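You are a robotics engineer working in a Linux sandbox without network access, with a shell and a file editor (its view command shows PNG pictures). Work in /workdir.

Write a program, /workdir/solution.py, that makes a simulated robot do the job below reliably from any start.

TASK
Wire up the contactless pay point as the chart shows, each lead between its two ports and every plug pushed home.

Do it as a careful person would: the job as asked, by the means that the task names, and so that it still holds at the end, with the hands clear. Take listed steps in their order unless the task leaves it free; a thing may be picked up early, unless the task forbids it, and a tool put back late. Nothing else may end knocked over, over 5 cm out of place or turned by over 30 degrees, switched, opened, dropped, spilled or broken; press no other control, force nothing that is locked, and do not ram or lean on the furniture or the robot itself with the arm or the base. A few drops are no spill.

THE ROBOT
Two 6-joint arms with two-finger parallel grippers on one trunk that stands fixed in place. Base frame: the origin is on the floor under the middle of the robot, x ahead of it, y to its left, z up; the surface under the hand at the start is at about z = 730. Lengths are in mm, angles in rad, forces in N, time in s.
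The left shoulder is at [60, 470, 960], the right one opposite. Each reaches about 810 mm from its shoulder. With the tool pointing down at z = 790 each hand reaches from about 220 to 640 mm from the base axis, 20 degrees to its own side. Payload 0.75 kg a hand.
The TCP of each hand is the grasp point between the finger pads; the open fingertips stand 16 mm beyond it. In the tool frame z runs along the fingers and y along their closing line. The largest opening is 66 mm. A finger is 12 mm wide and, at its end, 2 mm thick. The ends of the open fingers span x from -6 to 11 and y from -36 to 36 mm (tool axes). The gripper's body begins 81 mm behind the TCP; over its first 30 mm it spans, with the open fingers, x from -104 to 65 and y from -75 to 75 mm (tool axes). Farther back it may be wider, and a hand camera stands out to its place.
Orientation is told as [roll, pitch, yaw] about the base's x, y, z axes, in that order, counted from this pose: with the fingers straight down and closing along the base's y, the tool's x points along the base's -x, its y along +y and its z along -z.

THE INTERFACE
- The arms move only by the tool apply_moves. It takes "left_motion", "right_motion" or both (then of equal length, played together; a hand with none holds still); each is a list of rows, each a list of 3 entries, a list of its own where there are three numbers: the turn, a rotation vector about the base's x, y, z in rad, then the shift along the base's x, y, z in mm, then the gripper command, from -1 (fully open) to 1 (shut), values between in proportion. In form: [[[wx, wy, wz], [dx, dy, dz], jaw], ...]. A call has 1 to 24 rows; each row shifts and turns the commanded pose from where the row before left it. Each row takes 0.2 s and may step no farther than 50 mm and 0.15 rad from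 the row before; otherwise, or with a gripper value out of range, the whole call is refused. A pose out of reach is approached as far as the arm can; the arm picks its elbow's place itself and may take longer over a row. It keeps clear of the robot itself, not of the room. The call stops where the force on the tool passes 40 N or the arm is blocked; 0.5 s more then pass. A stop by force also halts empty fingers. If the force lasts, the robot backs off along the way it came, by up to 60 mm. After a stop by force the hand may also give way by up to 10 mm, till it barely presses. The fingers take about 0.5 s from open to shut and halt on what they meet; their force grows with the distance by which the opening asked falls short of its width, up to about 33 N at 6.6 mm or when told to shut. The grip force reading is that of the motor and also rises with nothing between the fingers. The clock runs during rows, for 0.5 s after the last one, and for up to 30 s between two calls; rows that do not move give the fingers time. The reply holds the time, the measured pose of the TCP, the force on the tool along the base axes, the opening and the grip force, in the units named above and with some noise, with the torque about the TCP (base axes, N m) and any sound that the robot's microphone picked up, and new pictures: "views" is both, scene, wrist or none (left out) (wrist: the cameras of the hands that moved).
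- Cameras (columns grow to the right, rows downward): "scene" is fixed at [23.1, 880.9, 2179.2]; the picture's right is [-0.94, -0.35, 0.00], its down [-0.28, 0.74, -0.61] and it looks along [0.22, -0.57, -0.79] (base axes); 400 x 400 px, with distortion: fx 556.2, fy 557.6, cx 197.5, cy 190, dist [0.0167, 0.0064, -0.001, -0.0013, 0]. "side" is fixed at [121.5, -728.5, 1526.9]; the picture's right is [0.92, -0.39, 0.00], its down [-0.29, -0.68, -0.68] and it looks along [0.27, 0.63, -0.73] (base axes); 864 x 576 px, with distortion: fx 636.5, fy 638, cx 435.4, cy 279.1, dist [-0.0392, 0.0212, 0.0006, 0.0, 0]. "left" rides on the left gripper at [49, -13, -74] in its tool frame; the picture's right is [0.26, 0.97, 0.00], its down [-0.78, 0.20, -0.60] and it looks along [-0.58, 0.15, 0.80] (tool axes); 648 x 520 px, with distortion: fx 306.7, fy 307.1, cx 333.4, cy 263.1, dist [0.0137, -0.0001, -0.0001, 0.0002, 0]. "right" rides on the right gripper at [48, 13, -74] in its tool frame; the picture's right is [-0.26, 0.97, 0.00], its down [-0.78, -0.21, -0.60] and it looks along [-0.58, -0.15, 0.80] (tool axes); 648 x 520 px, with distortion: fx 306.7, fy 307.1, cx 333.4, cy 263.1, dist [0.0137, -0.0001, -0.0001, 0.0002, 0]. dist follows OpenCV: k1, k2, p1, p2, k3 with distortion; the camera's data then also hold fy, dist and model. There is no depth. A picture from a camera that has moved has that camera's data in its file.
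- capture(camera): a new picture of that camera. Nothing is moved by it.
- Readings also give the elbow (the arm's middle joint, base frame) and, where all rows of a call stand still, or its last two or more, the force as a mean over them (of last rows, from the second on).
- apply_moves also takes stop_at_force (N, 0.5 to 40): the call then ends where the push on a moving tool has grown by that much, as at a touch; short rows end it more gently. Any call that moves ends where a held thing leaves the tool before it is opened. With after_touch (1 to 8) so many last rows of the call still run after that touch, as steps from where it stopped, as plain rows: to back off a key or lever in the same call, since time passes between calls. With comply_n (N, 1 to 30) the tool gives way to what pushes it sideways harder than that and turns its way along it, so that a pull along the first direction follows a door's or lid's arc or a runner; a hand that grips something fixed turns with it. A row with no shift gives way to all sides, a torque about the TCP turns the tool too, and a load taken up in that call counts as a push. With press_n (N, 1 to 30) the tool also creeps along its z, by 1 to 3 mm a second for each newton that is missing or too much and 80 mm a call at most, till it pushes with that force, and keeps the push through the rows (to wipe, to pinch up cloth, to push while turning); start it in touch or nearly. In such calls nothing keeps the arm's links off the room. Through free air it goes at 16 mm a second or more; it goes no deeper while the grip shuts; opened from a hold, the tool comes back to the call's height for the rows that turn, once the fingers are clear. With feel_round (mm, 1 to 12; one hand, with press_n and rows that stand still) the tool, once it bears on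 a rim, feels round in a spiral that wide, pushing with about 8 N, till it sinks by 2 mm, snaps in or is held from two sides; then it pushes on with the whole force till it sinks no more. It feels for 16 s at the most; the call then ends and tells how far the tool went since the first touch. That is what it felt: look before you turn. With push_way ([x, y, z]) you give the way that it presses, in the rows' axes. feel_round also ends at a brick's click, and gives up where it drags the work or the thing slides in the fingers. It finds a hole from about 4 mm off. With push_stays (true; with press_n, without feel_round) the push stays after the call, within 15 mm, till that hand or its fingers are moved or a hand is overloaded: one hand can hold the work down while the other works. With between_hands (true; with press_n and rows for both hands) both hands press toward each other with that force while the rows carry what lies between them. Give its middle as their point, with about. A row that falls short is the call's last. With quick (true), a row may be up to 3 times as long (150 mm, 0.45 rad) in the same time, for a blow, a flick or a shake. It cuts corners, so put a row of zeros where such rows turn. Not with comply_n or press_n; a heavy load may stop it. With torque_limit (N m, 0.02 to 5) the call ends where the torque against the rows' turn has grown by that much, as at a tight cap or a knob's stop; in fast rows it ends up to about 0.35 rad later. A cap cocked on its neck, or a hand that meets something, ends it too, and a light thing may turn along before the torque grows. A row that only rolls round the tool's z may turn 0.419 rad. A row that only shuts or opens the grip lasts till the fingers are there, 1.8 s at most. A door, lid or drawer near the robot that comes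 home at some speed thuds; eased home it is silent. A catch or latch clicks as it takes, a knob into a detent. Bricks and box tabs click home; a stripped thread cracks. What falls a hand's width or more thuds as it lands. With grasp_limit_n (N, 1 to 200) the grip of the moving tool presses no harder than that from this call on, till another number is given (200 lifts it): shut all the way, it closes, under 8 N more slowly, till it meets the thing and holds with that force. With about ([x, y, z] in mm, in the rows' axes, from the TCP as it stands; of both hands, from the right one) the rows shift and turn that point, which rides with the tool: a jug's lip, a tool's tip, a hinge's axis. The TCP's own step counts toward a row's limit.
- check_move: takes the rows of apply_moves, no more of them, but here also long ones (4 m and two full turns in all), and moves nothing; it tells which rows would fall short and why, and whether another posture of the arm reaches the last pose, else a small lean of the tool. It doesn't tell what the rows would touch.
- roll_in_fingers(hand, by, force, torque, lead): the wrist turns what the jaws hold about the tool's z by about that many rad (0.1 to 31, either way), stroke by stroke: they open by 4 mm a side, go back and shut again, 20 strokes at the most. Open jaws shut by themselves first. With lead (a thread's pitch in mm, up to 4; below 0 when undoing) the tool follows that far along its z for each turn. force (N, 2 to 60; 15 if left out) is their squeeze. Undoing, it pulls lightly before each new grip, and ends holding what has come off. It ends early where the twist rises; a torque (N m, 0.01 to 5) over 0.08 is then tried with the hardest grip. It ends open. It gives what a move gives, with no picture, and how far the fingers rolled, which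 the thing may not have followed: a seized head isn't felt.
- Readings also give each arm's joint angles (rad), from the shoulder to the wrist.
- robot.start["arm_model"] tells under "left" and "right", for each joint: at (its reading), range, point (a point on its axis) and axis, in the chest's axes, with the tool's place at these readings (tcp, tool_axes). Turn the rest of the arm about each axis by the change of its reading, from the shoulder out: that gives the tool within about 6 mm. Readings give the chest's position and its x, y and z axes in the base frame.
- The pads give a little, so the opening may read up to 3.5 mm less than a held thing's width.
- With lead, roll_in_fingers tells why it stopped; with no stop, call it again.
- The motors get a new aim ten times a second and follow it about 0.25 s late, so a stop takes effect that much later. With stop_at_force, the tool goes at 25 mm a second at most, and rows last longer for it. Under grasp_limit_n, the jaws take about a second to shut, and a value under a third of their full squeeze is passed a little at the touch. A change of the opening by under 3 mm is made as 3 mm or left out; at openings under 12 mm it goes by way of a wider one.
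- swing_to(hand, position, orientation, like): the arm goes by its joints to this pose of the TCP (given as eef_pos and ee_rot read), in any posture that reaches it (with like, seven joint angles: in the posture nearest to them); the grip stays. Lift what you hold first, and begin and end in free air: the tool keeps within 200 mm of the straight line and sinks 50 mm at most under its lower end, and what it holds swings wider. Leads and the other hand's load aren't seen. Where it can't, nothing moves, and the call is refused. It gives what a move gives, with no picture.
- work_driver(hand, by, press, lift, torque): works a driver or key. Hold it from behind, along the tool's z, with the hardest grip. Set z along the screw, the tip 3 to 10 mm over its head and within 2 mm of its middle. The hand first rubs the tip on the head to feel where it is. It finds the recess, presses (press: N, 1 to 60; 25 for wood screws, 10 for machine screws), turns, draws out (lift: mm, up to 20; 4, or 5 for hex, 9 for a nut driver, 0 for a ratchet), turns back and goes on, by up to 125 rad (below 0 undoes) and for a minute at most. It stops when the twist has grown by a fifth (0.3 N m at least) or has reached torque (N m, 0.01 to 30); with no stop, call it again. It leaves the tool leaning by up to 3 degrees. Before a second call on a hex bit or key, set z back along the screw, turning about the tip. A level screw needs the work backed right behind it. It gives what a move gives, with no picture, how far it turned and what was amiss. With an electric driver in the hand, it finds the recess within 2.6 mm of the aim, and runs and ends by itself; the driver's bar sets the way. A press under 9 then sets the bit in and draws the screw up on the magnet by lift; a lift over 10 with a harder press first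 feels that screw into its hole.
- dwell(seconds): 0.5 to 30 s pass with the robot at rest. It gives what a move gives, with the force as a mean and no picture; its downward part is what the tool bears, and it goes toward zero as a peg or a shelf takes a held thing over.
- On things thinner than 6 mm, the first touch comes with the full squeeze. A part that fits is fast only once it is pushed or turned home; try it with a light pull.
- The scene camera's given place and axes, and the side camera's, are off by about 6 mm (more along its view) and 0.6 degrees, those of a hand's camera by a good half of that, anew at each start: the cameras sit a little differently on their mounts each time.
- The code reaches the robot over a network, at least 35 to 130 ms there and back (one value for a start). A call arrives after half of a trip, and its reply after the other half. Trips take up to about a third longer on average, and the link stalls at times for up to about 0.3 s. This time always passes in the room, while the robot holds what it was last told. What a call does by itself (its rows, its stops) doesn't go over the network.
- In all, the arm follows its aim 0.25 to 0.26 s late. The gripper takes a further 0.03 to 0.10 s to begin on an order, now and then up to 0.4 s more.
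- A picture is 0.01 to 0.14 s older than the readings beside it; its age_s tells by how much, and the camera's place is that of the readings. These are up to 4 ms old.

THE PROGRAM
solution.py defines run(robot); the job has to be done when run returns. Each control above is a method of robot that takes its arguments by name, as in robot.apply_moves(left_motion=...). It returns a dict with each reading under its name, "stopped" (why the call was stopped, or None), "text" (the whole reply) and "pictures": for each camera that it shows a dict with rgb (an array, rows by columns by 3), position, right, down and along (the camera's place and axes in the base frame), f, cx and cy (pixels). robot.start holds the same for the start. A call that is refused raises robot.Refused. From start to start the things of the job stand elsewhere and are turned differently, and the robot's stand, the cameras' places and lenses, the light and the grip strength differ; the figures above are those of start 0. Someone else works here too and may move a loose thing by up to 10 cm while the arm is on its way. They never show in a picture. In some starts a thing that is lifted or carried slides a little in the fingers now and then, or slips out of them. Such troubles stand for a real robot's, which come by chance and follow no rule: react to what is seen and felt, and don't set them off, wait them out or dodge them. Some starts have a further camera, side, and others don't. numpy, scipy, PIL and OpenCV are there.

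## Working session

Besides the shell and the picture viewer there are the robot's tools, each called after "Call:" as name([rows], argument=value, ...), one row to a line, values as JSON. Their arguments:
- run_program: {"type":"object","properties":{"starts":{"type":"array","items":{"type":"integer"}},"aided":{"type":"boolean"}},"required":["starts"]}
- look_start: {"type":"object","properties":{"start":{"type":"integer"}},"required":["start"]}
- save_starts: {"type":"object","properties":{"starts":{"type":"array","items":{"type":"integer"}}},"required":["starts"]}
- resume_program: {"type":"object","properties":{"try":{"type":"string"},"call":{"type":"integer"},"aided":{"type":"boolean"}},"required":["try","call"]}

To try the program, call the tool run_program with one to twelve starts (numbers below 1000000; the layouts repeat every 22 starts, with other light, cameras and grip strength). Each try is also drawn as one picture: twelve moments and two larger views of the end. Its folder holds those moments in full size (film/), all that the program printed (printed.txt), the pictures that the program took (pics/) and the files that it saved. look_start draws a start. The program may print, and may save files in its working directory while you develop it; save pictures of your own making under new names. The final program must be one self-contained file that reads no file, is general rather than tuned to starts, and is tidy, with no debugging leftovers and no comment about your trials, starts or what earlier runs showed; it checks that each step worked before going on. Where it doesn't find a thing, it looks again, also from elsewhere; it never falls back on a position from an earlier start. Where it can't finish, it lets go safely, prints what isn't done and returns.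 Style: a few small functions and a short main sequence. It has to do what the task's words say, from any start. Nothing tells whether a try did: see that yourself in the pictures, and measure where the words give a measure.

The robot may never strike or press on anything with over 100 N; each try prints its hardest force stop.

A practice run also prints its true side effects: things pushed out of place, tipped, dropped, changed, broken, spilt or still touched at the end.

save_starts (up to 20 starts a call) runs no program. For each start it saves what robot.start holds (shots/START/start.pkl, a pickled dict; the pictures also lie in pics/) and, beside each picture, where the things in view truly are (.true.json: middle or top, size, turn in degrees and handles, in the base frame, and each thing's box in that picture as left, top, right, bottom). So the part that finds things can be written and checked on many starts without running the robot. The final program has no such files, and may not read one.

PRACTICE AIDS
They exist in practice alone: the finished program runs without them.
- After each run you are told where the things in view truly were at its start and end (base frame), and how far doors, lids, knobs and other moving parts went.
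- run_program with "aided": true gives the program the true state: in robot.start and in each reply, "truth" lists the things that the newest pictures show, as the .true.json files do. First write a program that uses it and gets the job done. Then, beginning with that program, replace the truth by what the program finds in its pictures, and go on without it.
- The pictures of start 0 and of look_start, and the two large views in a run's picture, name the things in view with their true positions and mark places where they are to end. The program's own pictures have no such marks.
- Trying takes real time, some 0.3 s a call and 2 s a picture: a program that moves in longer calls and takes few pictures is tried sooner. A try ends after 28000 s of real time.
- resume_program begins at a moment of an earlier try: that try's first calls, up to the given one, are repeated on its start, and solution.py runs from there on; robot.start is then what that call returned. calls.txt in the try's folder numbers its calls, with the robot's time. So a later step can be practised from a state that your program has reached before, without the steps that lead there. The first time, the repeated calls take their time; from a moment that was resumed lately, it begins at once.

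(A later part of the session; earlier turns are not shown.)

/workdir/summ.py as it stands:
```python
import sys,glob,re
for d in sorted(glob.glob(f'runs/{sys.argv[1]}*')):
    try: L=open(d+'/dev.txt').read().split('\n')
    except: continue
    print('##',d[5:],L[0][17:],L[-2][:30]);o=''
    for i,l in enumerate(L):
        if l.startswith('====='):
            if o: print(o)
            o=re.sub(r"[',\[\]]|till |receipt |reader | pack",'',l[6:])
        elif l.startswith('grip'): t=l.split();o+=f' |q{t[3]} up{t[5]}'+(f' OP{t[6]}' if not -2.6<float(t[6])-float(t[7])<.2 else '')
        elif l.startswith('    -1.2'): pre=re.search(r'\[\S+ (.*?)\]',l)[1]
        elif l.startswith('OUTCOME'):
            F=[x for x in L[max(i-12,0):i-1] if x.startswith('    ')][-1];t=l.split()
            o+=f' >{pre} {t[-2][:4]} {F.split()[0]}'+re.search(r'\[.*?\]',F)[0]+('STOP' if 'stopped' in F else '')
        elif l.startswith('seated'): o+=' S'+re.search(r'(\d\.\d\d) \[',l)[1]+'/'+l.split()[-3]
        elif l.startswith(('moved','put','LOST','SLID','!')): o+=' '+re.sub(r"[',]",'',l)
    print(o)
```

Call:
run_program(starts=[3,0,1,2,4,5], aided=true)

```text
start 3: the program ran to its end; ended at 622 s after 535 calls; force stops 4, the hardest at 40 N; side effects: none; picture: runs/013_start3/film.png
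truly, at the start (base frame, mm): green lead middle [365.0, 186.0, 732.0]; green plug middle [462.0, 271.0, 734.0], turned -75.0 degrees; green plug middle [492.0, 159.0, 735.0], turned -75.0 degrees; grey lead middle [325.0, 25.0, 732.0]; grey plug middle [455.0, 44.0, 735.0], turned -108.0 degrees; grey plug middle [418.0, -66.0, 735.0], turned -108.0 degrees; yellow lead middle [318.0, -204.0, 733.0]; yellow plug middle [442.0, -158.0, 736.0], turned -96.0 degrees; yellow plug middle [430.0, -273.0, 736.0], turned -96.0 degrees; red lead middle [289.0, -384.0, 733.0]; red plug middle [405.0, -325.0, 736.0], turned -89.0 degrees; red plug middle [406.0, -441.0, 736.0], turned -89.0 degrees; column middle [405.0, -585.0, 743.0], turned -90.0 degrees; bell foot middle [490.0, -625.0, 738.0], turned -90.0 degrees; sea disc middle [400.0, -665.0, 736.0], turned -90.0 degrees
truly, at the end (base frame, mm): green lead middle [422.0, 98.0, 749.0]; green plug middle [522.0, 228.0, 765.0], turned -86.0 degrees; green plug middle [524.0, -30.0, 766.0], turned -90.0 degrees; grey lead middle [412.0, 6.0, 746.0]; grey plug middle [524.0, 90.0, 766.0], turned -90.0 degrees; grey plug middle [524.0, -80.0, 766.0], turned -90.0 degrees; yellow lead middle [412.0, -211.0, 746.0]; yellow plug middle [526.0, -130.0, 766.0], turned -90.0 degrees; yellow plug middle [526.0, -290.0, 766.0], turned -90.0 degrees; red lead middle [418.0, -297.0, 748.0]; red plug middle [525.0, -180.0, 766.0], turned -90.0 degrees; red plug middle [523.0, -415.0, 766.0], turned -91.0 degrees; column middle [405.0, -585.0, 743.0], turned -90.0 degrees; bell foot middle [490.0, -625.0, 738.0], turned -90.0 degrees; sea disc middle [400.0, -665.0, 736.0], turned -90.0 degrees

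start 0: the program ran to its end; ended at 685 s after 575 calls; force stops 7, the hardest at 40 N; side effects: none; picture: runs/013_start0/film.png
truly, at the start (base frame, mm): green lead middle [362.0, 215.0, 732.0]; green plug middle [491.0, 208.0, 734.0], turned -120.0 degrees; green plug middle [435.0, 107.0, 735.0], turned -120.0 degrees; grey lead middle [316.0, 12.0, 732.0]; grey plug middle [445.0, 28.0, 735.0], turned -109.0 degrees; grey plug middle [408.0, -81.0, 735.0], turned -109.0 degrees; yellow lead middle [324.0, -211.0, 733.0]; yellow plug middle [428.0, -131.0, 736.0], turned -79.0 degrees; yellow plug middle [451.0, -244.0, 736.0], turned -79.0 degrees; red lead middle [317.0, -386.0, 733.0]; red plug middle [444.0, -354.0, 736.0], turned -102.0 degrees; red plug middle [419.0, -468.0, 736.0], turned -102.0 degrees
truly, at the end (base frame, mm): green lead middle [425.0, 108.0, 747.0]; green plug middle [523.0, 230.0, 766.0], turned -90.0 degrees; green plug middle [524.0, -30.0, 766.0], turned -90.0 degrees; grey lead middle [412.0, 5.0, 744.0]; grey plug middle [524.0, 90.0, 765.0], turned -88.0 degrees; grey plug middle [524.0, -80.0, 766.0], turned -91.0 degrees; yellow lead middle [412.0, -210.0, 746.0]; yellow plug middle [526.0, -130.0, 766.0], turned -89.0 degrees; yellow plug middle [526.0, -290.0, 766.0], turned -89.0 degrees; red lead middle [418.0, -299.0, 747.0]; red plug middle [524.0, -180.0, 766.0], turned -88.0 degrees; red plug middle [524.0, -415.0, 766.0], turned -89.0 degrees; column middle [405.0, -585.0, 743.0], turned -90.0 degrees; bell foot middle [490.0, -625.0, 738.0], turned -90.0 degrees; sea disc middle [400.0, -665.0, 736.0], turned -90.0 degrees

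start 1: the program ran to its end; ended at 959 s after 805 calls; force stops 0; side effects: none; picture: runs/013_start1/film.png
truly, at the start (base frame, mm): green lead middle [311.0, 129.0, 732.0]; green plug middle [424.0, 191.0, 734.0], turned -88.0 degrees; green plug middle [429.0, 75.0, 735.0], turned -88.0 degrees; grey lead middle [257.0, -81.0, 732.0]; grey plug middle [357.0, 4.0, 735.0], turned -76.0 degrees; grey plug middle [385.0, -109.0, 735.0], turned -76.0 degrees; yellow lead middle [350.0, -120.0, 734.0]; yellow plug middle [482.0, -116.0, 736.0], turned -115.0 degrees; yellow plug middle [434.0, -222.0, 736.0], turned -115.0 degrees; red lead middle [325.0, -402.0, 733.0]; red plug middle [389.0, -288.0, 736.0], turned -55.0 degrees; red plug middle [455.0, -384.0, 736.0], turned -55.0 degrees
truly, at the end (base frame, mm): green lead middle [423.0, 151.0, 746.0]; green plug middle [523.0, 280.0, 766.0], turned -88.0 degrees; green plug middle [523.0, 21.0, 766.0], turned -93.0 degrees; grey lead middle [419.0, 29.0, 747.0]; grey plug middle [524.0, 140.0, 766.0], turned -88.0 degrees; grey plug middle [523.0, -31.0, 765.0], turned -88.0 degrees; yellow lead middle [417.0, -143.0, 745.0]; yellow plug middle [526.0, -80.0, 766.0], turned -90.0 degrees; yellow plug middle [526.0, -240.0, 766.0], turned -91.0 degrees; red lead middle [419.0, -248.0, 746.0]; red plug middle [524.0, -130.0, 765.0], turned -90.0 degrees; red plug middle [525.0, -365.0, 766.0], turned -90.0 degrees; column middle [405.0, -535.0, 743.0], turned -90.0 degrees; bell foot middle [490.0, -575.0, 738.0], turned -90.0 degrees; sea disc middle [400.0, -615.0, 736.0], turned -90.0 degrees; boat hull middle [310.0, -672.0, 743.0], turned -90.0 degrees

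start 2: the program ran to its end; ended at 944 s after 798 calls; force stops 7, the hardest at 40 N; side effects: none; picture: runs/013_start2/film.png
truly, at the start (base frame, mm): green lead middle [313.0, 405.0, 732.0]; green plug middle [438.0, 435.0, 734.0], turned -103.0 degrees; green plug middle [413.0, 322.0, 735.0], turned -103.0 degrees; grey lead middle [285.0, -7.0, 733.0]; grey plug middle [384.0, 78.0, 735.0], turned -76.0 degrees; grey plug middle [412.0, -34.0, 735.0], turned -76.0 degrees; yellow lead middle [361.0, -36.0, 733.0]; yellow plug middle [484.0, 12.0, 736.0], turned -95.0 degrees; yellow plug middle [474.0, -104.0, 736.0], turned -95.0 degrees; red lead middle [329.0, -266.0, 733.0]; red plug middle [445.0, -208.0, 736.0], turned -90.0 degrees; red plug middle [446.0, -324.0, 736.0], turned -90.0 degrees; column middle [405.0, -435.0, 743.0], turned -90.0 degrees
truly, at the end (base frame, mm): green lead middle [363.0, 372.0, 740.0]; green plug middle [523.0, 380.0, 766.0], turned -90.0 degrees; green plug middle [415.0, 318.0, 735.0], turned -81.0 degrees; grey lead middle [412.0, 156.0, 747.0]; grey plug middle [524.0, 240.0, 766.0], turned -89.0 degrees; grey plug middle [524.0, 70.0, 767.0], turned -90.0 degrees; yellow lead middle [411.0, -62.0, 745.0]; yellow plug middle [525.0, 20.0, 766.0], turned -90.0 degrees; yellow plug middle [526.0, -140.0, 766.0], turned -89.0 degrees; red lead middle [419.0, -149.0, 747.0]; red plug middle [524.0, -31.0, 765.0], turned -88.0 degrees; red plug middle [524.0, -265.0, 766.0], turned -90.0 degrees; column middle [405.0, -435.0, 743.0], turned -90.0 degrees; sea disc middle [400.0, -515.0, 736.0], turned -90.0 degrees; bell foot middle [490.0, -475.0, 738.0], turned -90.0 degrees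; boat hull middle [310.0, -572.0, 743.0], turned -90.0 degrees
not done: the green lead is not in till hub READER

start 4: the program ran to its end; ended at 1350 s after 1174 calls; force stops 3, the hardest at 40 N; side effects: none; picture: runs/013_start4/film.png
truly, at the start (base frame, mm): green lead middle [266.0, 55.0, 732.0]; green plug middle [352.0, 153.0, 734.0], turned -68.0 degrees; green plug middle [395.0, 45.0, 735.0], turned -68.0 degrees; grey lead middle [306.0, 8.0, 734.0]; grey plug middle [405.0, 93.0, 735.0], turned -76.0 degrees; grey plug middle [433.0, -19.0, 735.0], turned -75.0 degrees; yellow lead middle [299.0, -138.0, 733.0]; yellow plug middle [429.0, -120.0, 736.0], turned -108.0 degrees; yellow plug middle [394.0, -230.0, 736.0], turned -108.0 degrees; red lead middle [276.0, -265.0, 734.0]; red plug middle [370.0, -178.0, 736.0], turned -76.0 degrees; red plug middle [411.0, -301.0, 736.0], turned -83.0 degrees; column middle [405.0, -585.0, 743.0], turned -90.0 degrees
truly, at the end (base frame, mm): green lead middle [424.0, 106.0, 746.0]; green plug middle [523.0, 230.0, 766.0], turned -89.0 degrees; green plug middle [524.0, -30.0, 765.0], turned -90.0 degrees; grey lead middle [435.0, -8.0, 764.0]; grey plug middle [524.0, 89.0, 766.0], turned -86.0 degrees; grey plug middle [524.0, -81.0, 766.0], turned -87.0 degrees; yellow lead middle [460.0, -277.0, 754.0]; yellow plug middle [526.0, -131.0, 766.0], turned -88.0 degrees; yellow plug middle [526.0, -290.0, 766.0], turned -91.0 degrees; red lead middle [419.0, -300.0, 746.0]; red plug middle [524.0, -180.0, 766.0], turned -90.0 degrees; red plug middle [525.0, -415.0, 766.0], turned -90.0 degrees; column middle [405.0, -585.0, 743.0], turned -90.0 degrees;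 bell foot middle [490.0, -625.0, 738.0], turned -90.0 degrees; sea disc middle [400.0, -665.0, 736.0], turned -90.0 degrees

start 5: the program ran to its end; ended at 549 s after 439 calls; force stops 0; side effects: none; picture: runs/013_start5/film.png
truly, at the start (base frame, mm): green lead middle [290.0, 242.0, 732.0]; green plug middle [344.0, 360.0, 734.0], turned -52.0 degrees; green plug middle [417.0, 269.0, 735.0], turned -51.0 degrees; grey lead middle [265.0, 98.0, 732.0]; grey plug middle [387.0, 156.0, 735.0], turned -89.0 degrees; grey plug middle [377.0, 42.0, 735.0], turned -93.0 degrees; yellow lead middle [269.0, -46.0, 733.0]; yellow plug middle [396.0, -8.0, 736.0], turned -99.0 degrees; yellow plug middle [377.0, -122.0, 736.0], turned -99.0 degrees; red lead middle [263.0, -341.0, 733.0]; red plug middle [354.0, -247.0, 736.0], turned -70.0 degrees; red plug middle [393.0, -356.0, 736.0], turned -70.0 degrees
truly, at the end (base frame, mm): green lead middle [373.0, 199.0, 748.0]; green plug middle [472.0, 329.0, 765.0], turned -88.0 degrees; green plug middle [474.0, 70.0, 766.0], turned -90.0 degrees; grey lead middle [362.0, 108.0, 746.0]; grey plug middle [474.0, 190.0, 766.0], turned -90.0 degrees; grey plug middle [474.0, 20.0, 766.0], turned -91.0 degrees; yellow lead middle [361.0, -112.0, 746.0]; yellow plug middle [476.0, -31.0, 766.0], turned -89.0 degrees; yellow plug middle [475.0, -190.0, 766.0], turned -91.0 degrees; red lead middle [369.0, -198.0, 748.0]; red plug middle [475.0, -80.0, 766.0], turned -89.0 degrees; red plug middle [475.0, -315.0, 766.0], turned -90.0 degrees; column middle [355.0, -485.0, 743.0], turned -90.0 degrees; bell foot middle [440.0, -525.0, 738.0], turned -90.0 degrees; sea disc middle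 [350.0, -565.0, 736.0], turned -90.0 degrees; boat hull middle [260.0, -622.0, 743.0], turned -90.0 degrees
```

```bash
cd /workdir && python summ.py 013
```

```text
## 013_start0 0 539.7 -110.0 726.5] END 684.80 41.14
grey 0 (-94 133 -19 a) (-132 23 -20 a) printer (left 0.54) |q0.96 up0.67 >-0.4 0.3 home F20[8.0 -0.9 -0.2] S0.95/-0.5
grey 1 (-132 23 -20 a) hub (right 0.54) |q0.53 up-0.53 >1.2 -0.2 miss F12[0.9 0.6 -0.7] >0.5 0.3 home F24[9.1 -0.7 -0.1]STOP S0.37/-0.3
yellow 0 (-114 -27 11 5) hub (right 0.4) |q0.71 up-1.18 >0.1 -0.3 home F24[13.4 -1.3 -0.8] S0.97/-0.3
yellow 1 (-90 -140 13 5) router (right 0.26) |q0.78 up-0.42 >0.5 0.3 home F20[12.4 -0.4 -0.4] S0.83/-0.4
green 0 (-105 212 -29 a) (-46 311 -30 c) dock (left 0.33) |q0.99 up0.07 >0.1 -0.7 home F24[7.1 -0.4 -1.4] S0.97/-0.1
green 1 (-105 212 -29 a) hub None |q1.00 up-0.26 put down [-146.0 104.0 5.0]
green 2 (-146 104 0 a) hub (right 0.66) moved [(-140 104 -43 a)]
green 3 (-140 104 -43 a) hub None |q0.92 up0.72 put down [-202.0 32.0 5.0]
green 4 (-202 32 0 a) hub (right 0.66) moved [(-193 35 -45 a)]
green 5 (-193 35 -45 a) hub (right 0.66) |q0.74 up-0.55 >0.5 -0.2 home F20[11.1 -1.3 -0.8] S1.00/0.9
red 0 (-96 -249 -12 l) (-121 -363 -12 l) battery (right 0.13) |q0.84 up-0.66 >0.2 -1.2 jamm F24[7.2 -0.3 -0.9]STOP >0.0 -0.7 jamm F24[7.3 -0.2 -0.9]STOP >-0.1 1.1 jamm F24[7.5 -0.2 -0.7]STOP >-0.6 -1.9 jamm F24[7.3 0.0 -0.7]STOP >2.0 0.3 jamm F24[7.8 -0.2 -0.6]STOP >-1.9 0.7 jamm F24[7.4 -0.1 -0.5]STOP >-0.1 3.1 jamm F28[7.5 -0.2 -0.6]STOP >0.3 -3.4 miss F12[0.6 0.4 -3.9] put down [-106.0 -328.0 6.0]
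red 1 (-96 -249 -12 l) (-106 -328 0 l) battery (right 0.2) |q0.87 up-0.97 >-0.4 -0.2 home F20[8.6 -0.3 -0.2] S0.62/-0.8
red 2 (-96 -249 -12 l) hub (right 0.26) |q0.68 up-0.82 >-0.0 0.3 home F16[9.1 -1.1 -0.6] S0.91/-0.8
## 013_start1  540.8 -50.4 729.5] END 958.50 51.00
grey 0 (-183 59 14 a) (-155 -54 14 a) printer (left 0.4) |q0.87 up1.09 >1.0 0.1 home F24[8.6 0.3 0.1] S0.95/-0.1
grey 1 (-155 -54 14 a) hub (right 0.66) moved [(-150 -53 -42 a)]
grey 2 (-150 -53 -42 a) hub (right 0.66)
grey 3 (-148 -57 -42 a) hub (right 0.66)
grey 4 (-148 -57 -42 a) hub (right 0.66) |q0.30 up-0.27 >0.1 -0.8 jamm F20[7.6 -3.2 3.9]STOP >-0.5 -0.8 jamm F24[8.0 -3.3 -0.8]STOP >0.6 1.4 jamm F24[8.0 -6.2 2.1]STOP >0.4 -0.6 jamm F24[8.0 -3.8 -2.8]STOP >2.7 0.3 jamm F24[8.3 -4.5 -3.3]STOP >-0.8 -0.3 jamm F24[6.7 -2.2 3.6]STOP >-0.2 2.7 jamm F24[6.8 -2.7 0.6]STOP >0.8 -4.1 jamm F24[7.0 -2.7 -1.8]STOP put down [-82.0 -8.0 5.0]
grey 5 (-82 -8 0 a) hub (right 0.66) moved [(-78 -12 -24 a)]
grey 6 (-78 -12 -24 a) hub (right 0.66) |q0.33 up-0.77 OP18.20
grey 7 (-76 -13 -24 a) hub (right 0.66) |q0.43 up-2.84
grey 8 (-73 -15 -24 a) hub (right 0.66) |q0.39 up0.23 >0.9 -0.2 jamm F24[12.0 -7.8 -0.2]STOP >0.4 -0.5 jamm F24[12.3 -7.6 -1.5]STOP >-0.2 1.3 jamm F16[13.0 -5.2 3.4] >0.8 -2.2 jamm F8[13.0 -9.0 -0.5] >0.5 -0.8 jamm F4[15.9 -6.0 6.3] >-1.4 -0.4 jamm F4[15.8 -11.9 2.0] >1.5 2.5 jamm F4[16.0 -12.9 5.1] >-0.1 -3.6 jamm F4[15.9 -12.3 -1.6] put down [-122.0 -24.0 5.0]
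grey 9 (-122 -24 0 a) hub (right 0.66) moved [(-131 -24 -27 a)]
grey 10 (-131 -24 -27 a) hub (right 0.66) |q0.77 up0.25 >0.2 -0.9 home F16[8.9 -0.3 -0.7] S0.74/-0.5
yellow 0 (-107 -167 -25 5) (-60 -61 -24 5) router (right 0.33) moved [(-106 -165 -44 5)]
yellow 1 (-106 -165 -44 5) router (right 0.33) |q0.88 up0.29 >0.2 0.2 home F20[12.3 0.3 -0.4] S0.90/-0.5
yellow 2 (-33 -14 -26 5) hub (right 0.54) |q0.73 up-0.25 >1.0 -0.1 jamm F24[11.2 -0.9 0.8]STOP >0.4 -0.7 home F16[12.0 -0.1 -0.4] S0.78/-1.5
green 0 (-110 130 2 a) (-114 246 2 c) dock (left 0.33) |q0.63 up0.01
green 1 (-110 130 2 a) (-114 247 3 c) dock (left 0.33) |q0.66 up0.13 >1.2 -1.1 home F20[6.5 1.1 -0.8] S0.95/0.3
green 2 (-110 130 2 a) hub (left 0.66) moved [(-107 133 -30 a)]
green 3 (-107 133 -30 a) hub (left 0.6) |q0.70 up-0.10 >-0.6 0.2 miss F12[0.2 -3.9 -2.6] >-1.2 1.3 miss F12[0.5 -2.9 1.1] >-1.1 3.9 miss F12[0.5 -1.1 -0.6] >-0.9 -0.7 home F20[7.8 0.9 -0.4] S0.78/-1.9
red 0 (-152 -233 35 l) (-86 -329 35 l) battery (right 0.26) |q0.96 up-1.13 >-0.0 -0.5 home F24[11.1 -0.3 -1.0] S0.67/-0.3
red 1 (-152 -233 35 l) hub (right 0.26) |q0.70 up-1.10 >0.9 0.3 miss F12[2.0 1.7 -3.2] >0.5 0.1 home F20[8.4 0.2 -0.3] S1.00/-2.2
## 013_start2  536.1 47.5 728.3] END 944.40 50.42
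grey 0 (-127 -79 13 a) (-156 34 14 a) printer (left 0.33) |q0.87 up0.02
grey 1 (-127 -79 13 a) (-156 34 14 a) printer (left 0.33) |q0.89 up0.13 >-0.1 0.1 home F20[8.2 1.2 0.1] S0.92/-0.6
grey 2 (-127 -79 13 a) hub None moved [(-122 -64 -49 a)]
grey 3 (-122 -64 -49 a) hub (left 0.54) |q0.54 up-0.88 >-0.0 -0.7 home F24[9.9 0.5 0.5]STOP S0.47/0.0
yellow 0 (-58 -33 -3 5) (-67 -150 -6 5) router (right 0.4) |q0.67 up-0.09 >-0.5 -0.7 home F24[12.5 -1.1 -0.6] S0.91/-1.6
yellow 1 (-58 -33 -3 5) hub (left 0.66) |q0.52 up-1.68 >0.5 0.2 home F20[12.9 1.5 -2.1] S0.74/-1.9
green 0 (-126 277 -13 a) (-100 390 -13 c) dock (left 0.13) |q0.99 up-1.59 >-0.2 -0.5 jamm F28[4.3 0.5 -1.4]STOP >-0.1 -0.0 jamm F32[4.6 0.5 -0.8]STOP >0.5 0.7 jamm F24[4.5 0.4 -0.2]STOP >0.5 -1.8 jamm F28[4.3 0.3 -1.2]STOP >1.9 -1.0 jamm F28[4.5 0.6 -1.0]STOP >-1.5 0.0 miss F12[0.8 -1.9 -1.0] >0.9 3.6 miss F12[0.5 0.5 2.2] >0.6 -3.2 miss F12[0.8 -0.1 -4.8] put down [-122.0 360.0 4.5]
green 1 (-126 277 -13 a) (-122 360 0 c) dock (left 0.13) |q0.99 up-1.76 >-0.4 -0.6 miss F32[3.8 0.7 -1.4]STOP >0.4 -0.2 miss F24[4.0 0.9 -1.3] >-0.1 1.3 miss F12[0.7 -0.4 0.7] >0.2 -1.8 miss F20[3.9 0.8 -1.1] >1.2 -0.9 miss F24[3.6 1.1 -0.9]STOP >-2.4 -0.8 miss F12[0.3 -2.8 -0.4] >-0.1 2.9 miss F12[0.3 -0.4 1.6] >0.4 -3.2 miss F12[0.5 0.1 -4.7] put down [-114.0 328.0 4.5]
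green 2 (-126 277 -13 a) (-114 328 0 c) dock (left 0.2) |q1.00 up-2.35 put down [-82.0 352.0 4.5]
green 3 (-126 277 -13 a) (-82 352 0 c) dock (left 0.2) |q0.97 up-2.27 put down [-114.0 320.0 4.5]
green 4 (-126 277 -13 a) (-114 320 0 c) dock (left 0.2) |q1.00 up-2.00 put down [-82.0 344.0 4.5]
green 5 (-126 277 -13 a) (-82 344 0 c) dock (left 0.2) |q1.00 up-2.07 put down [-114.0 312.0 4.5]
green 6 (-126 277 -13 a) (-114 312 0 c) dock (left 0.2) |q0.97 up-2.04 put down [-82.0 336.0 4.5]
green 7 (-126 277 -13 a) (-82 336 0 c) dock (left 0.2) |q1.00 up-1.82 >0.2 -0.6 home F20[6.6 0.8 -0.6] S0.93/0.1
green 8 (-126 277 -13 a) hub (left 0.26) moved [(-125 273 9 a) (-146 369 -10 c)]
green 9 (-125 273 9 a) (-146 369 -10 c) hub (left 0.13) |q0.30 up-0.93 OP1.50
green 10 (-125 273 9 a) (-151 366 -14 c) hub (left 0.13) |q0.30 up-3.98 OP1.90
green 11 (-125 273 9 a) (-155 368 -11 c) hub (left 0.13) |q0.33 up-0.67 OP1.50
red 0 (-94 -253 0 l) (-94 -369 0 l) battery (right 0.26) |q0.93 up-0.82 >0.3 0.5 home F20[9.4 -0.3 -0.2] S0.70/-0.7
red 1 (-94 -253 0 l) hub (right 0.66) |q0.85 up-0.22 >0.7 -0.5 home F20[9.4 -1.6 -0.5] S0.78/-1.3
## 013_start3 535.1 -96.2 728.6] END 621.90 37.48
grey 0 (-121 38 -17 a) (-84 149 -18 a) printer (left 0.47) |q0.89 up0.61 >-0.1 0.1 home F20[9.2 2.1 -0.0] S0.94/0.3
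grey 1 (-121 38 -17 a) hub (right 0.54) |q0.88 up0.60 >0.2 -0.0 home F24[9.4 -0.6 -0.1]STOP S0.68/0.1
yellow 0 (-99 -52 -6 5) (-110 -167 -4 5) router (right 0.26) |q0.69 up-0.17 >0.3 -0.2 home F20[13.1 -0.2 -0.2] S0.77/0.2
yellow 1 (-99 -52 -6 5) hub (right 0.4) |q0.68 up0.13 >-0.1 -0.3 home F20[13.1 -0.5 -0.4] S0.65/0.4
green 0 (-76 376 14 c) (-47 264 14 a) dock (left 0.33) |q0.99 up-0.10 >0.2 -0.4 miss F12[2.2 0.2 -0.3] >-0.9 0.3 home F16[5.5 1.3 0.2] S0.96/-0.6
green 1 (-47 264 14 a) hub None |q1.00 up-0.54 put down [-138.0 88.0 5.0]
green 2 (-138 88 0 a) hub (right 0.66) moved [(-137 90 -42 a)]
green 3 (-137 90 -42 a) hub (right 0.47) |q0.93 up0.42 >0.0 -0.0 home F20[9.7 -0.7 -0.6] S0.96/0.1
red 0 (-134 -335 1 l) (-135 -219 1 l) battery (right 0.13) |q0.96 up-0.39 >0.4 -0.1 jamm F24[7.6 -0.1 -2.1]STOP >1.0 -0.3 miss F12[1.8 0.5 0.1] >0.1 1.2 jamm F24[7.6 -0.0 -1.5]STOP >-0.4 -1.9 miss F12[2.2 -0.1 -2.7] >2.4 0.1 jamm F28[7.7 -0.0 -1.7]STOP >-2.5 -0.1 jamm F24[7.8 0.1 -1.5]STOP >-0.2 3.3 miss F12[1.0 0.1 2.3] >0.3 -3.3 miss F12[1.5 0.3 -4.0] put down [-90.0 -312.0 6.0]
red 1 (-90 -312 0 l) (-135 -219 1 l) battery (right 0.2) |q0.96 up-0.52 >0.1 -0.8 home F24[9.7 0.1 -1.8] S0.71/-1.3
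red 2 (-135 -219 1 l) hub (right 0.2) |q0.99 up-0.54 >0.0 0.0 home F20[10.5 -0.4 -0.7] S0.98/0.3
## 013_start4 542.1 -101.7 730.1] END 1349.70 62.50
grey 0 (-106 86 15 a) (-135 199 14 a) printer (left 0.47) |q0.94 up0.17 >0.1 0.5 home F20[7.8 -0.1 0.7] S0.98/-1.1
grey 1 (-106 86 15 a) hub (right 0.54) |q0.92 up0.50 >0.0 -0.5 home F24[7.3 0.4 -0.1]STOP S0.70/-1.7
yellow 0 (-148 -125 -19 5) (-113 -14 -19 5) router (right 0.33) |q0.66 up-0.89 >-0.1 -0.4 home F24[13.7 0.3 -0.4] S0.85/0.4
yellow 1 (-113 -14 -19 5) hub (right 0.4) moved [(-110 -15 5 5)]
yellow 2 (-110 -15 5 5) hub (right 0.4) |q0.57 up-1.14 >-0.4 -0.3 home F20[13.9 -0.0 -0.8] S0.69/-0.2
green 0 (-187 259 22 c) (-144 151 22 a) dock (left 0.33) |q1.00 up-1.14 >-0.8 -0.5 home F24[6.9 0.6 -0.5] S0.97/-0.5
green 1 (-144 151 22 a) hub (right 0.66) moved [(-139 143 -37 a)]
green 2 (-139 143 -37 a) hub None |q0.99 up-0.68 put down [-210.0 48.0 5.0]
green 3 (-210 48 0 a) hub (right 0.66) moved [(-179 58 -44 a)]
green 4 (-179 58 -44 a) hub (right 0.66) |q0.77 up-0.23 >1.2 -0.3 miss F12[-0.1 2.7 -1.1] >0.7 -0.2 miss F12[0.2 2.8 -0.1] >0.1 1.8 home F24[9.1 -0.1 0.3]STOP S0.83/-1.8
red 0 (-129 -196 7 l) (-170 -73 14 l) battery (right 0.26) |q0.73 up-0.09 >40.6 -2.2 miss F16[1.0 39.0 0.6] >40.7 -2.2 miss F16[0.7 39.2 1.8] >40.5 -0.4 miss F12[0.8 39.8 2.5] >34.7 -3.5 jamm 2.20[-3.9 41.9 -3.7]STOP >35.1 -1.4 jamm 2.20[-3.8 41.6 -2.0]STOP >40.2 -2.2 miss F16[1.0 40.0 3.7] >35.3 1.4 jamm 2.20[-4.0 42.1 0.9]STOP >34.5 -3.7 jamm 2.20[-4.0 41.2 -5.1]STOP put down [-98.0 -224.0 6.0]
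red 1 (-98 -224 0 l) (-170 -73 14 l) battery (right 0.26) |q0.62 up-1.05 >43.9 -0.6 miss F16[1.4 40.1 4.4] >40.9 -0.3 miss F16[0.9 40.9 4.8] >40.8 1.4 miss F16[1.9 40.4 9.9] >41.6 -2.2 miss F16[1.9 40.6 4.4] >35.9 -0.0 jamm 2.20[-2.8 41.9 -0.2]STOP >42.6 -0.3 miss F20[1.9 37.4 4.6] >40.3 3.5 miss F20[1.8 39.1 7.8] >40.6 -3.5 miss F16[1.9 39.6 2.3] put down [-90.0 -184.0 6.0]
red 2 (-90 -184 0 l) (-170 -73 14 l) battery (right 0.33) |q0.92 up-0.91 >42.2 -0.7 miss F16[1.8 40.9 4.1] >41.1 -0.1 miss F16[0.8 40.0 5.7] >40.9 1.3 miss F16[1.0 38.7 6.6] >40.9 -1.8 miss F16[1.0 38.1 3.0] >40.6 -0.9 miss F16[0.9 38.0 5.6] >40.8 -0.7 miss F16[0.8 38.3 5.7] >40.8 2.5 miss F16[0.8 38.7 8.3] >41.3 -3.6 miss F16[1.1 38.6 2.2] put down [-146.0 -224.0 6.0]
red 3 (-146 -224 0 l) (-170 -73 14 l) battery (right 0.2) |q0.81 up-0.60 >42.2 -0.9 miss F16[1.6 41.0 4.3] >42.1 0.4 miss F16[1.4 40.5 9.3] >42.1 1.4 miss F16[1.8 40.1 5.8] >42.0 -1.3 miss F16[1.9 39.2 7.1] >40.8 -0.9 miss F16[1.7 38.6 4.7] >40.9 0.4 miss F16[1.9 38.5 5.3] >40.9 3.3 miss F16[1.7 39.4 8.2] >40.9 -3.2 miss F16[1.8 39.0 3.5] put down [-130.0 -192.0 6.0]
red 4 (-130 -192 0 l) (-170 -73 14 l) battery (right 0.26) |q0.61 up-2.70 put down [-154.0 -224.0 6.0]
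red 5 (-154 -224 0 l) (-170 -73 14 l) battery (right 0.2) moved [(-175 -186 6 l)]
red 6 (-175 -186 6 l) hub (right 0.2) moved [(-129 -179 4 l) (-94 -146 -25 l)]
red 7 (-129 -179 4 l) (-94 -146 -25 l) battery (right 0.26) |q0.72 up-0.62 >0.5 -1.1 home F24[10.8 -0.6 -0.8] S0.61/-0.1
red 8 (-94 -146 -25 l) hub (right 0.33) |q0.87 up-1.16 >0.2 0.4 jamm F32[5.0 -1.4 0.8]STOP >-0.1 -0.3 jamm F32[5.1 -2.8 1.2]STOP >-0.1 1.2 jamm F28[5.5 -2.6 2.0]STOP >0.3 -1.2 miss F12[-1.1 1.1 -1.5] >2.4 -0.6 miss F12[-1.1 2.8 -0.9] >-1.5 0.3 miss F12[-0.9 -1.4 -0.2] >0.2 2.9 miss F12[0.2 1.0 2.4] >0.2 -3.4 miss F12[-2.2 0.5 -3.8] put down [-138.0 -168.0 6.0]
red 9 (-138 -168 0 l) hub (right 0.26) moved [(-138 -165 18 l)]
red 10 (-138 -165 18 l) hub (right 0.26) |q0.74 up-0.82 >0.6 -0.7 home F20[10.1 -0.2 -1.4] S0.91/-0.8
## 013_start5 489.6 1.3 729.2] END 548.70 32.02
grey 0 (-113 47 -2 a) (-103 161 1 a) printer (left 0.33) |q0.99 up0.31 >0.2 0.6 home F20[7.0 0.6 0.5] S0.97/-0.4
grey 1 (-113 47 -2 a) hub (left 0.54) |q0.81 up0.13 >-1.7 0.3 home F20[7.5 -0.2 0.3]STOP S0.67/-0.4
yellow 0 (-96 -2 -8 5) (-114 -117 -8 5) router (right 0.33) |q0.77 up-0.78 >0.3 -0.7 miss F12[0.0 1.6 -1.2] >0.4 -0.7 home F32[13.0 -1.1 0.2]STOP S0.88/-0.5
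yellow 1 (-96 -2 -8 5) hub (right 0.54) moved [(-93 -5 20 5)]
yellow 2 (-93 -5 20 5) hub (right 0.54) |q0.73 up-0.65 >-0.1 -0.6 miss F12[0.9 1.2 -1.4] >1.1 0.1 miss F12[0.7 2.8 -0.8] >-0.2 4.6 miss F12[0.6 5.0 1.9] >1.0 1.5 miss F12[0.6 3.4 -1.5] >3.1 5.3 miss F12[0.5 3.8 1.4] >-2.4 0.7 home F24[13.1 -1.0 0.1]STOP S0.75/-1.0
green 0 (-144 365 38 c) (-73 274 39 a) dock (left 0.33) |q0.97 up0.84 >-0.5 0.1 home F12[3.7 0.3 -0.6] S0.98/-1.9
green 1 (-73 274 39 a) hub (left 0.4) |q0.98 up-0.18 >-1.3 0.5 home F12[8.4 0.0 -0.5] S1.00/-0.8
red 0 (-97 -352 19 l) (-136 -242 19 l) battery (right 0.2) |q0.91 up-1.02 >-1.5 -1.3 home F16[9.9 -0.7 -1.0] S0.70/-0.2
red 1 (-136 -242 19 l) hub (right 0.26) |q0.85 up-0.30 >0.3 -0.6 home F20[9.9 -0.5 -1.0] S0.95/-0.4
```

```bash
cd /workdir && cp -r src bak/013 && awk '/===== red 0/{p=1} p' runs/013_start4/dev.txt | head -32 | cut -c1-160; ls runs/013_start4/ | grep pkl | sed -n '34,48p' | tr '\n' ' '
```

```text
===== red 0 [(-129, -196, 7, 'l'), (-170, -73, 14, 'l')] battery pack ('right', 0.26)
down [0.2 -0.0 -0.1 0.4 0.4 0.0] [7.2 3.0 2.4]
grip red barrel 0.73 0.42 -0.09 10.80 12
  v056 gripped truth-est [-4.0 -2.5 -1.2] tilt 90 est pitch 0.37 op 10.80
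watch 0.39 0.39 [-0.1 0.5 -0.7 0.2 -0.3 -0.5] [-0.0 -0.1 -0.7 0.8 -0.4 -1.1] 6
  v057 watched truth-est [-4.0 -2.3 -1.3] tilt 91 est pitch 0.34 op 10.80
watch 0.39 0.44 [-0.0 -0.0 -0.0 0.0 -0.0 0.0] [-0.1 -3.3 -0.1 0.9 -0.2 -0.2] 0
  v058 watched truth-est [-5.5 -2.2 -0.8] tilt 91 est pitch -0.37 op 10.80
watch 0.33 0.36 [-0.0 -0.0 -0.0 0.0 -0.0 0.0] [-0.3 -2.7 -0.2 1.0 -0.2 -0.3] 2
  v059 watched truth-est [-5.2 -3.1 -1.0] tilt 91 est pitch -0.04 op 10.80
    -16 [-18.8 30.2 -2.1] [0.4 0.2 5.5] [-9.7 14.5 1.0]  
    -12 [-17.5 36.8 -1.2] [0.4 0.4 8.1] [-10.8 18.3 0.5]  stopped in row 3 (right hand): the arm was blocked; the commanded pose
    -9 [-13.8 35.2 -0.1] [0.4 0.4 10.0] [-8.8 5.8 0.9]  
    -6 [-10.3 34.4 -0.6] [0.9 0.5 12.0] [-10.0 10.2 1.0]  
    -3.50 [-7.3 33.7 -1.6] [1.1 0.8 13.8] [-12.2 14.8 0.5]  
    -1.20 [-6.3 40.6 -2.2] [1.2 1.0 16.1] [-13.4 18.4 0.4]  stopped in row 3 (right hand): the arm was blocked; the commanded pose
    2.20 [-3.9 39.4 -0.7] [1.2 1.3 18.4] [-10.3 5.8 0.9]  
    F4 [-0.1 38.8 -1.2] [-0.1 -0.5 0.4] [2.0 3.1 -2.5]  
    F8 [0.9 38.9 0.4] [-0.3 -0.5 0.1] [-11.7 1.1 -0.5]  
    F12 [1.0 38.9 0.4] [-0.3 -0.4 0.1] [-14.9 1.1 -1.7]  
    F16 [1.0 39.0 0.6] [-0.3 -0.3 0.1] [-21.5 0.7 -1.6]  
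    relax [0.4 39.1 0.1] [-0.6 -0.4 0.5] [-0.6 2.1 -0.5]  
OUTCOME red battery pack (0, 0) missed 0.96
  v060 stuck truth-est [-4.3 -2.3 -1.6] tilt 91 est pitch -0.37 op 10.80
watch 0.25 0.38 [-0.0 -0.0 -0.0 0.0 -0.0 0.0] [-0.2 -1.5 -0.3 1.0 -0.2 -0.3] 2
  v061 watched truth-est [-4.6 -3.1 -1.3] tilt 91 est pitch -0.33 op 10.80
    -16 [-18.7 30.7 -0.8] [0.5 -0.4 5.2] [-9.8 12.8 0.9]  
    -12 [-16.1 36.3 -1.0] [0.5 -0.2 7.7] [-10.9 17.3 0.6]  stopped in row 3 (right hand): the arm was blocked; the commanded pose
    -9 [-13.6 35.1 0.6] [0.5 -0.2 9.6] [-8.6 4.9 1.0]  
    -6 [-9.6 34.7 -1.0] [1.0 0.1 11.6] [-9.5 10.2 1.0]  
    -3.50 [-7.2 34.2 -1.2] [1.2 0.2 13.5] [-12.6 14.5 0.8]  
    -1.20 [-6.6 40.7 -2.2] [1.3 0.6 16.0] [-13.5 19.0 1.0]  stopped in row 3 (right hand): the arm was blocked; the commanded pose
v034_watch.pkl v035_watch.pkl v036_seated.pkl v037_hover.pkl v038_hover.pkl v039_near.pkl v040_gripped.pkl v041_watch.pkl v042_hover.pkl v043_hover.pkl v044_near.pkl v045_gripped.pkl v046_watch.pkl v047_watch.pkl v048_watch.pkl 
```

View /workdir/runs/013_start4/film.png

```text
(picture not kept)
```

```bash
cd /workdir && python vv.py 013_start4 3 0.75 'v05[4-9]*'
```

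```text
(no output)
```

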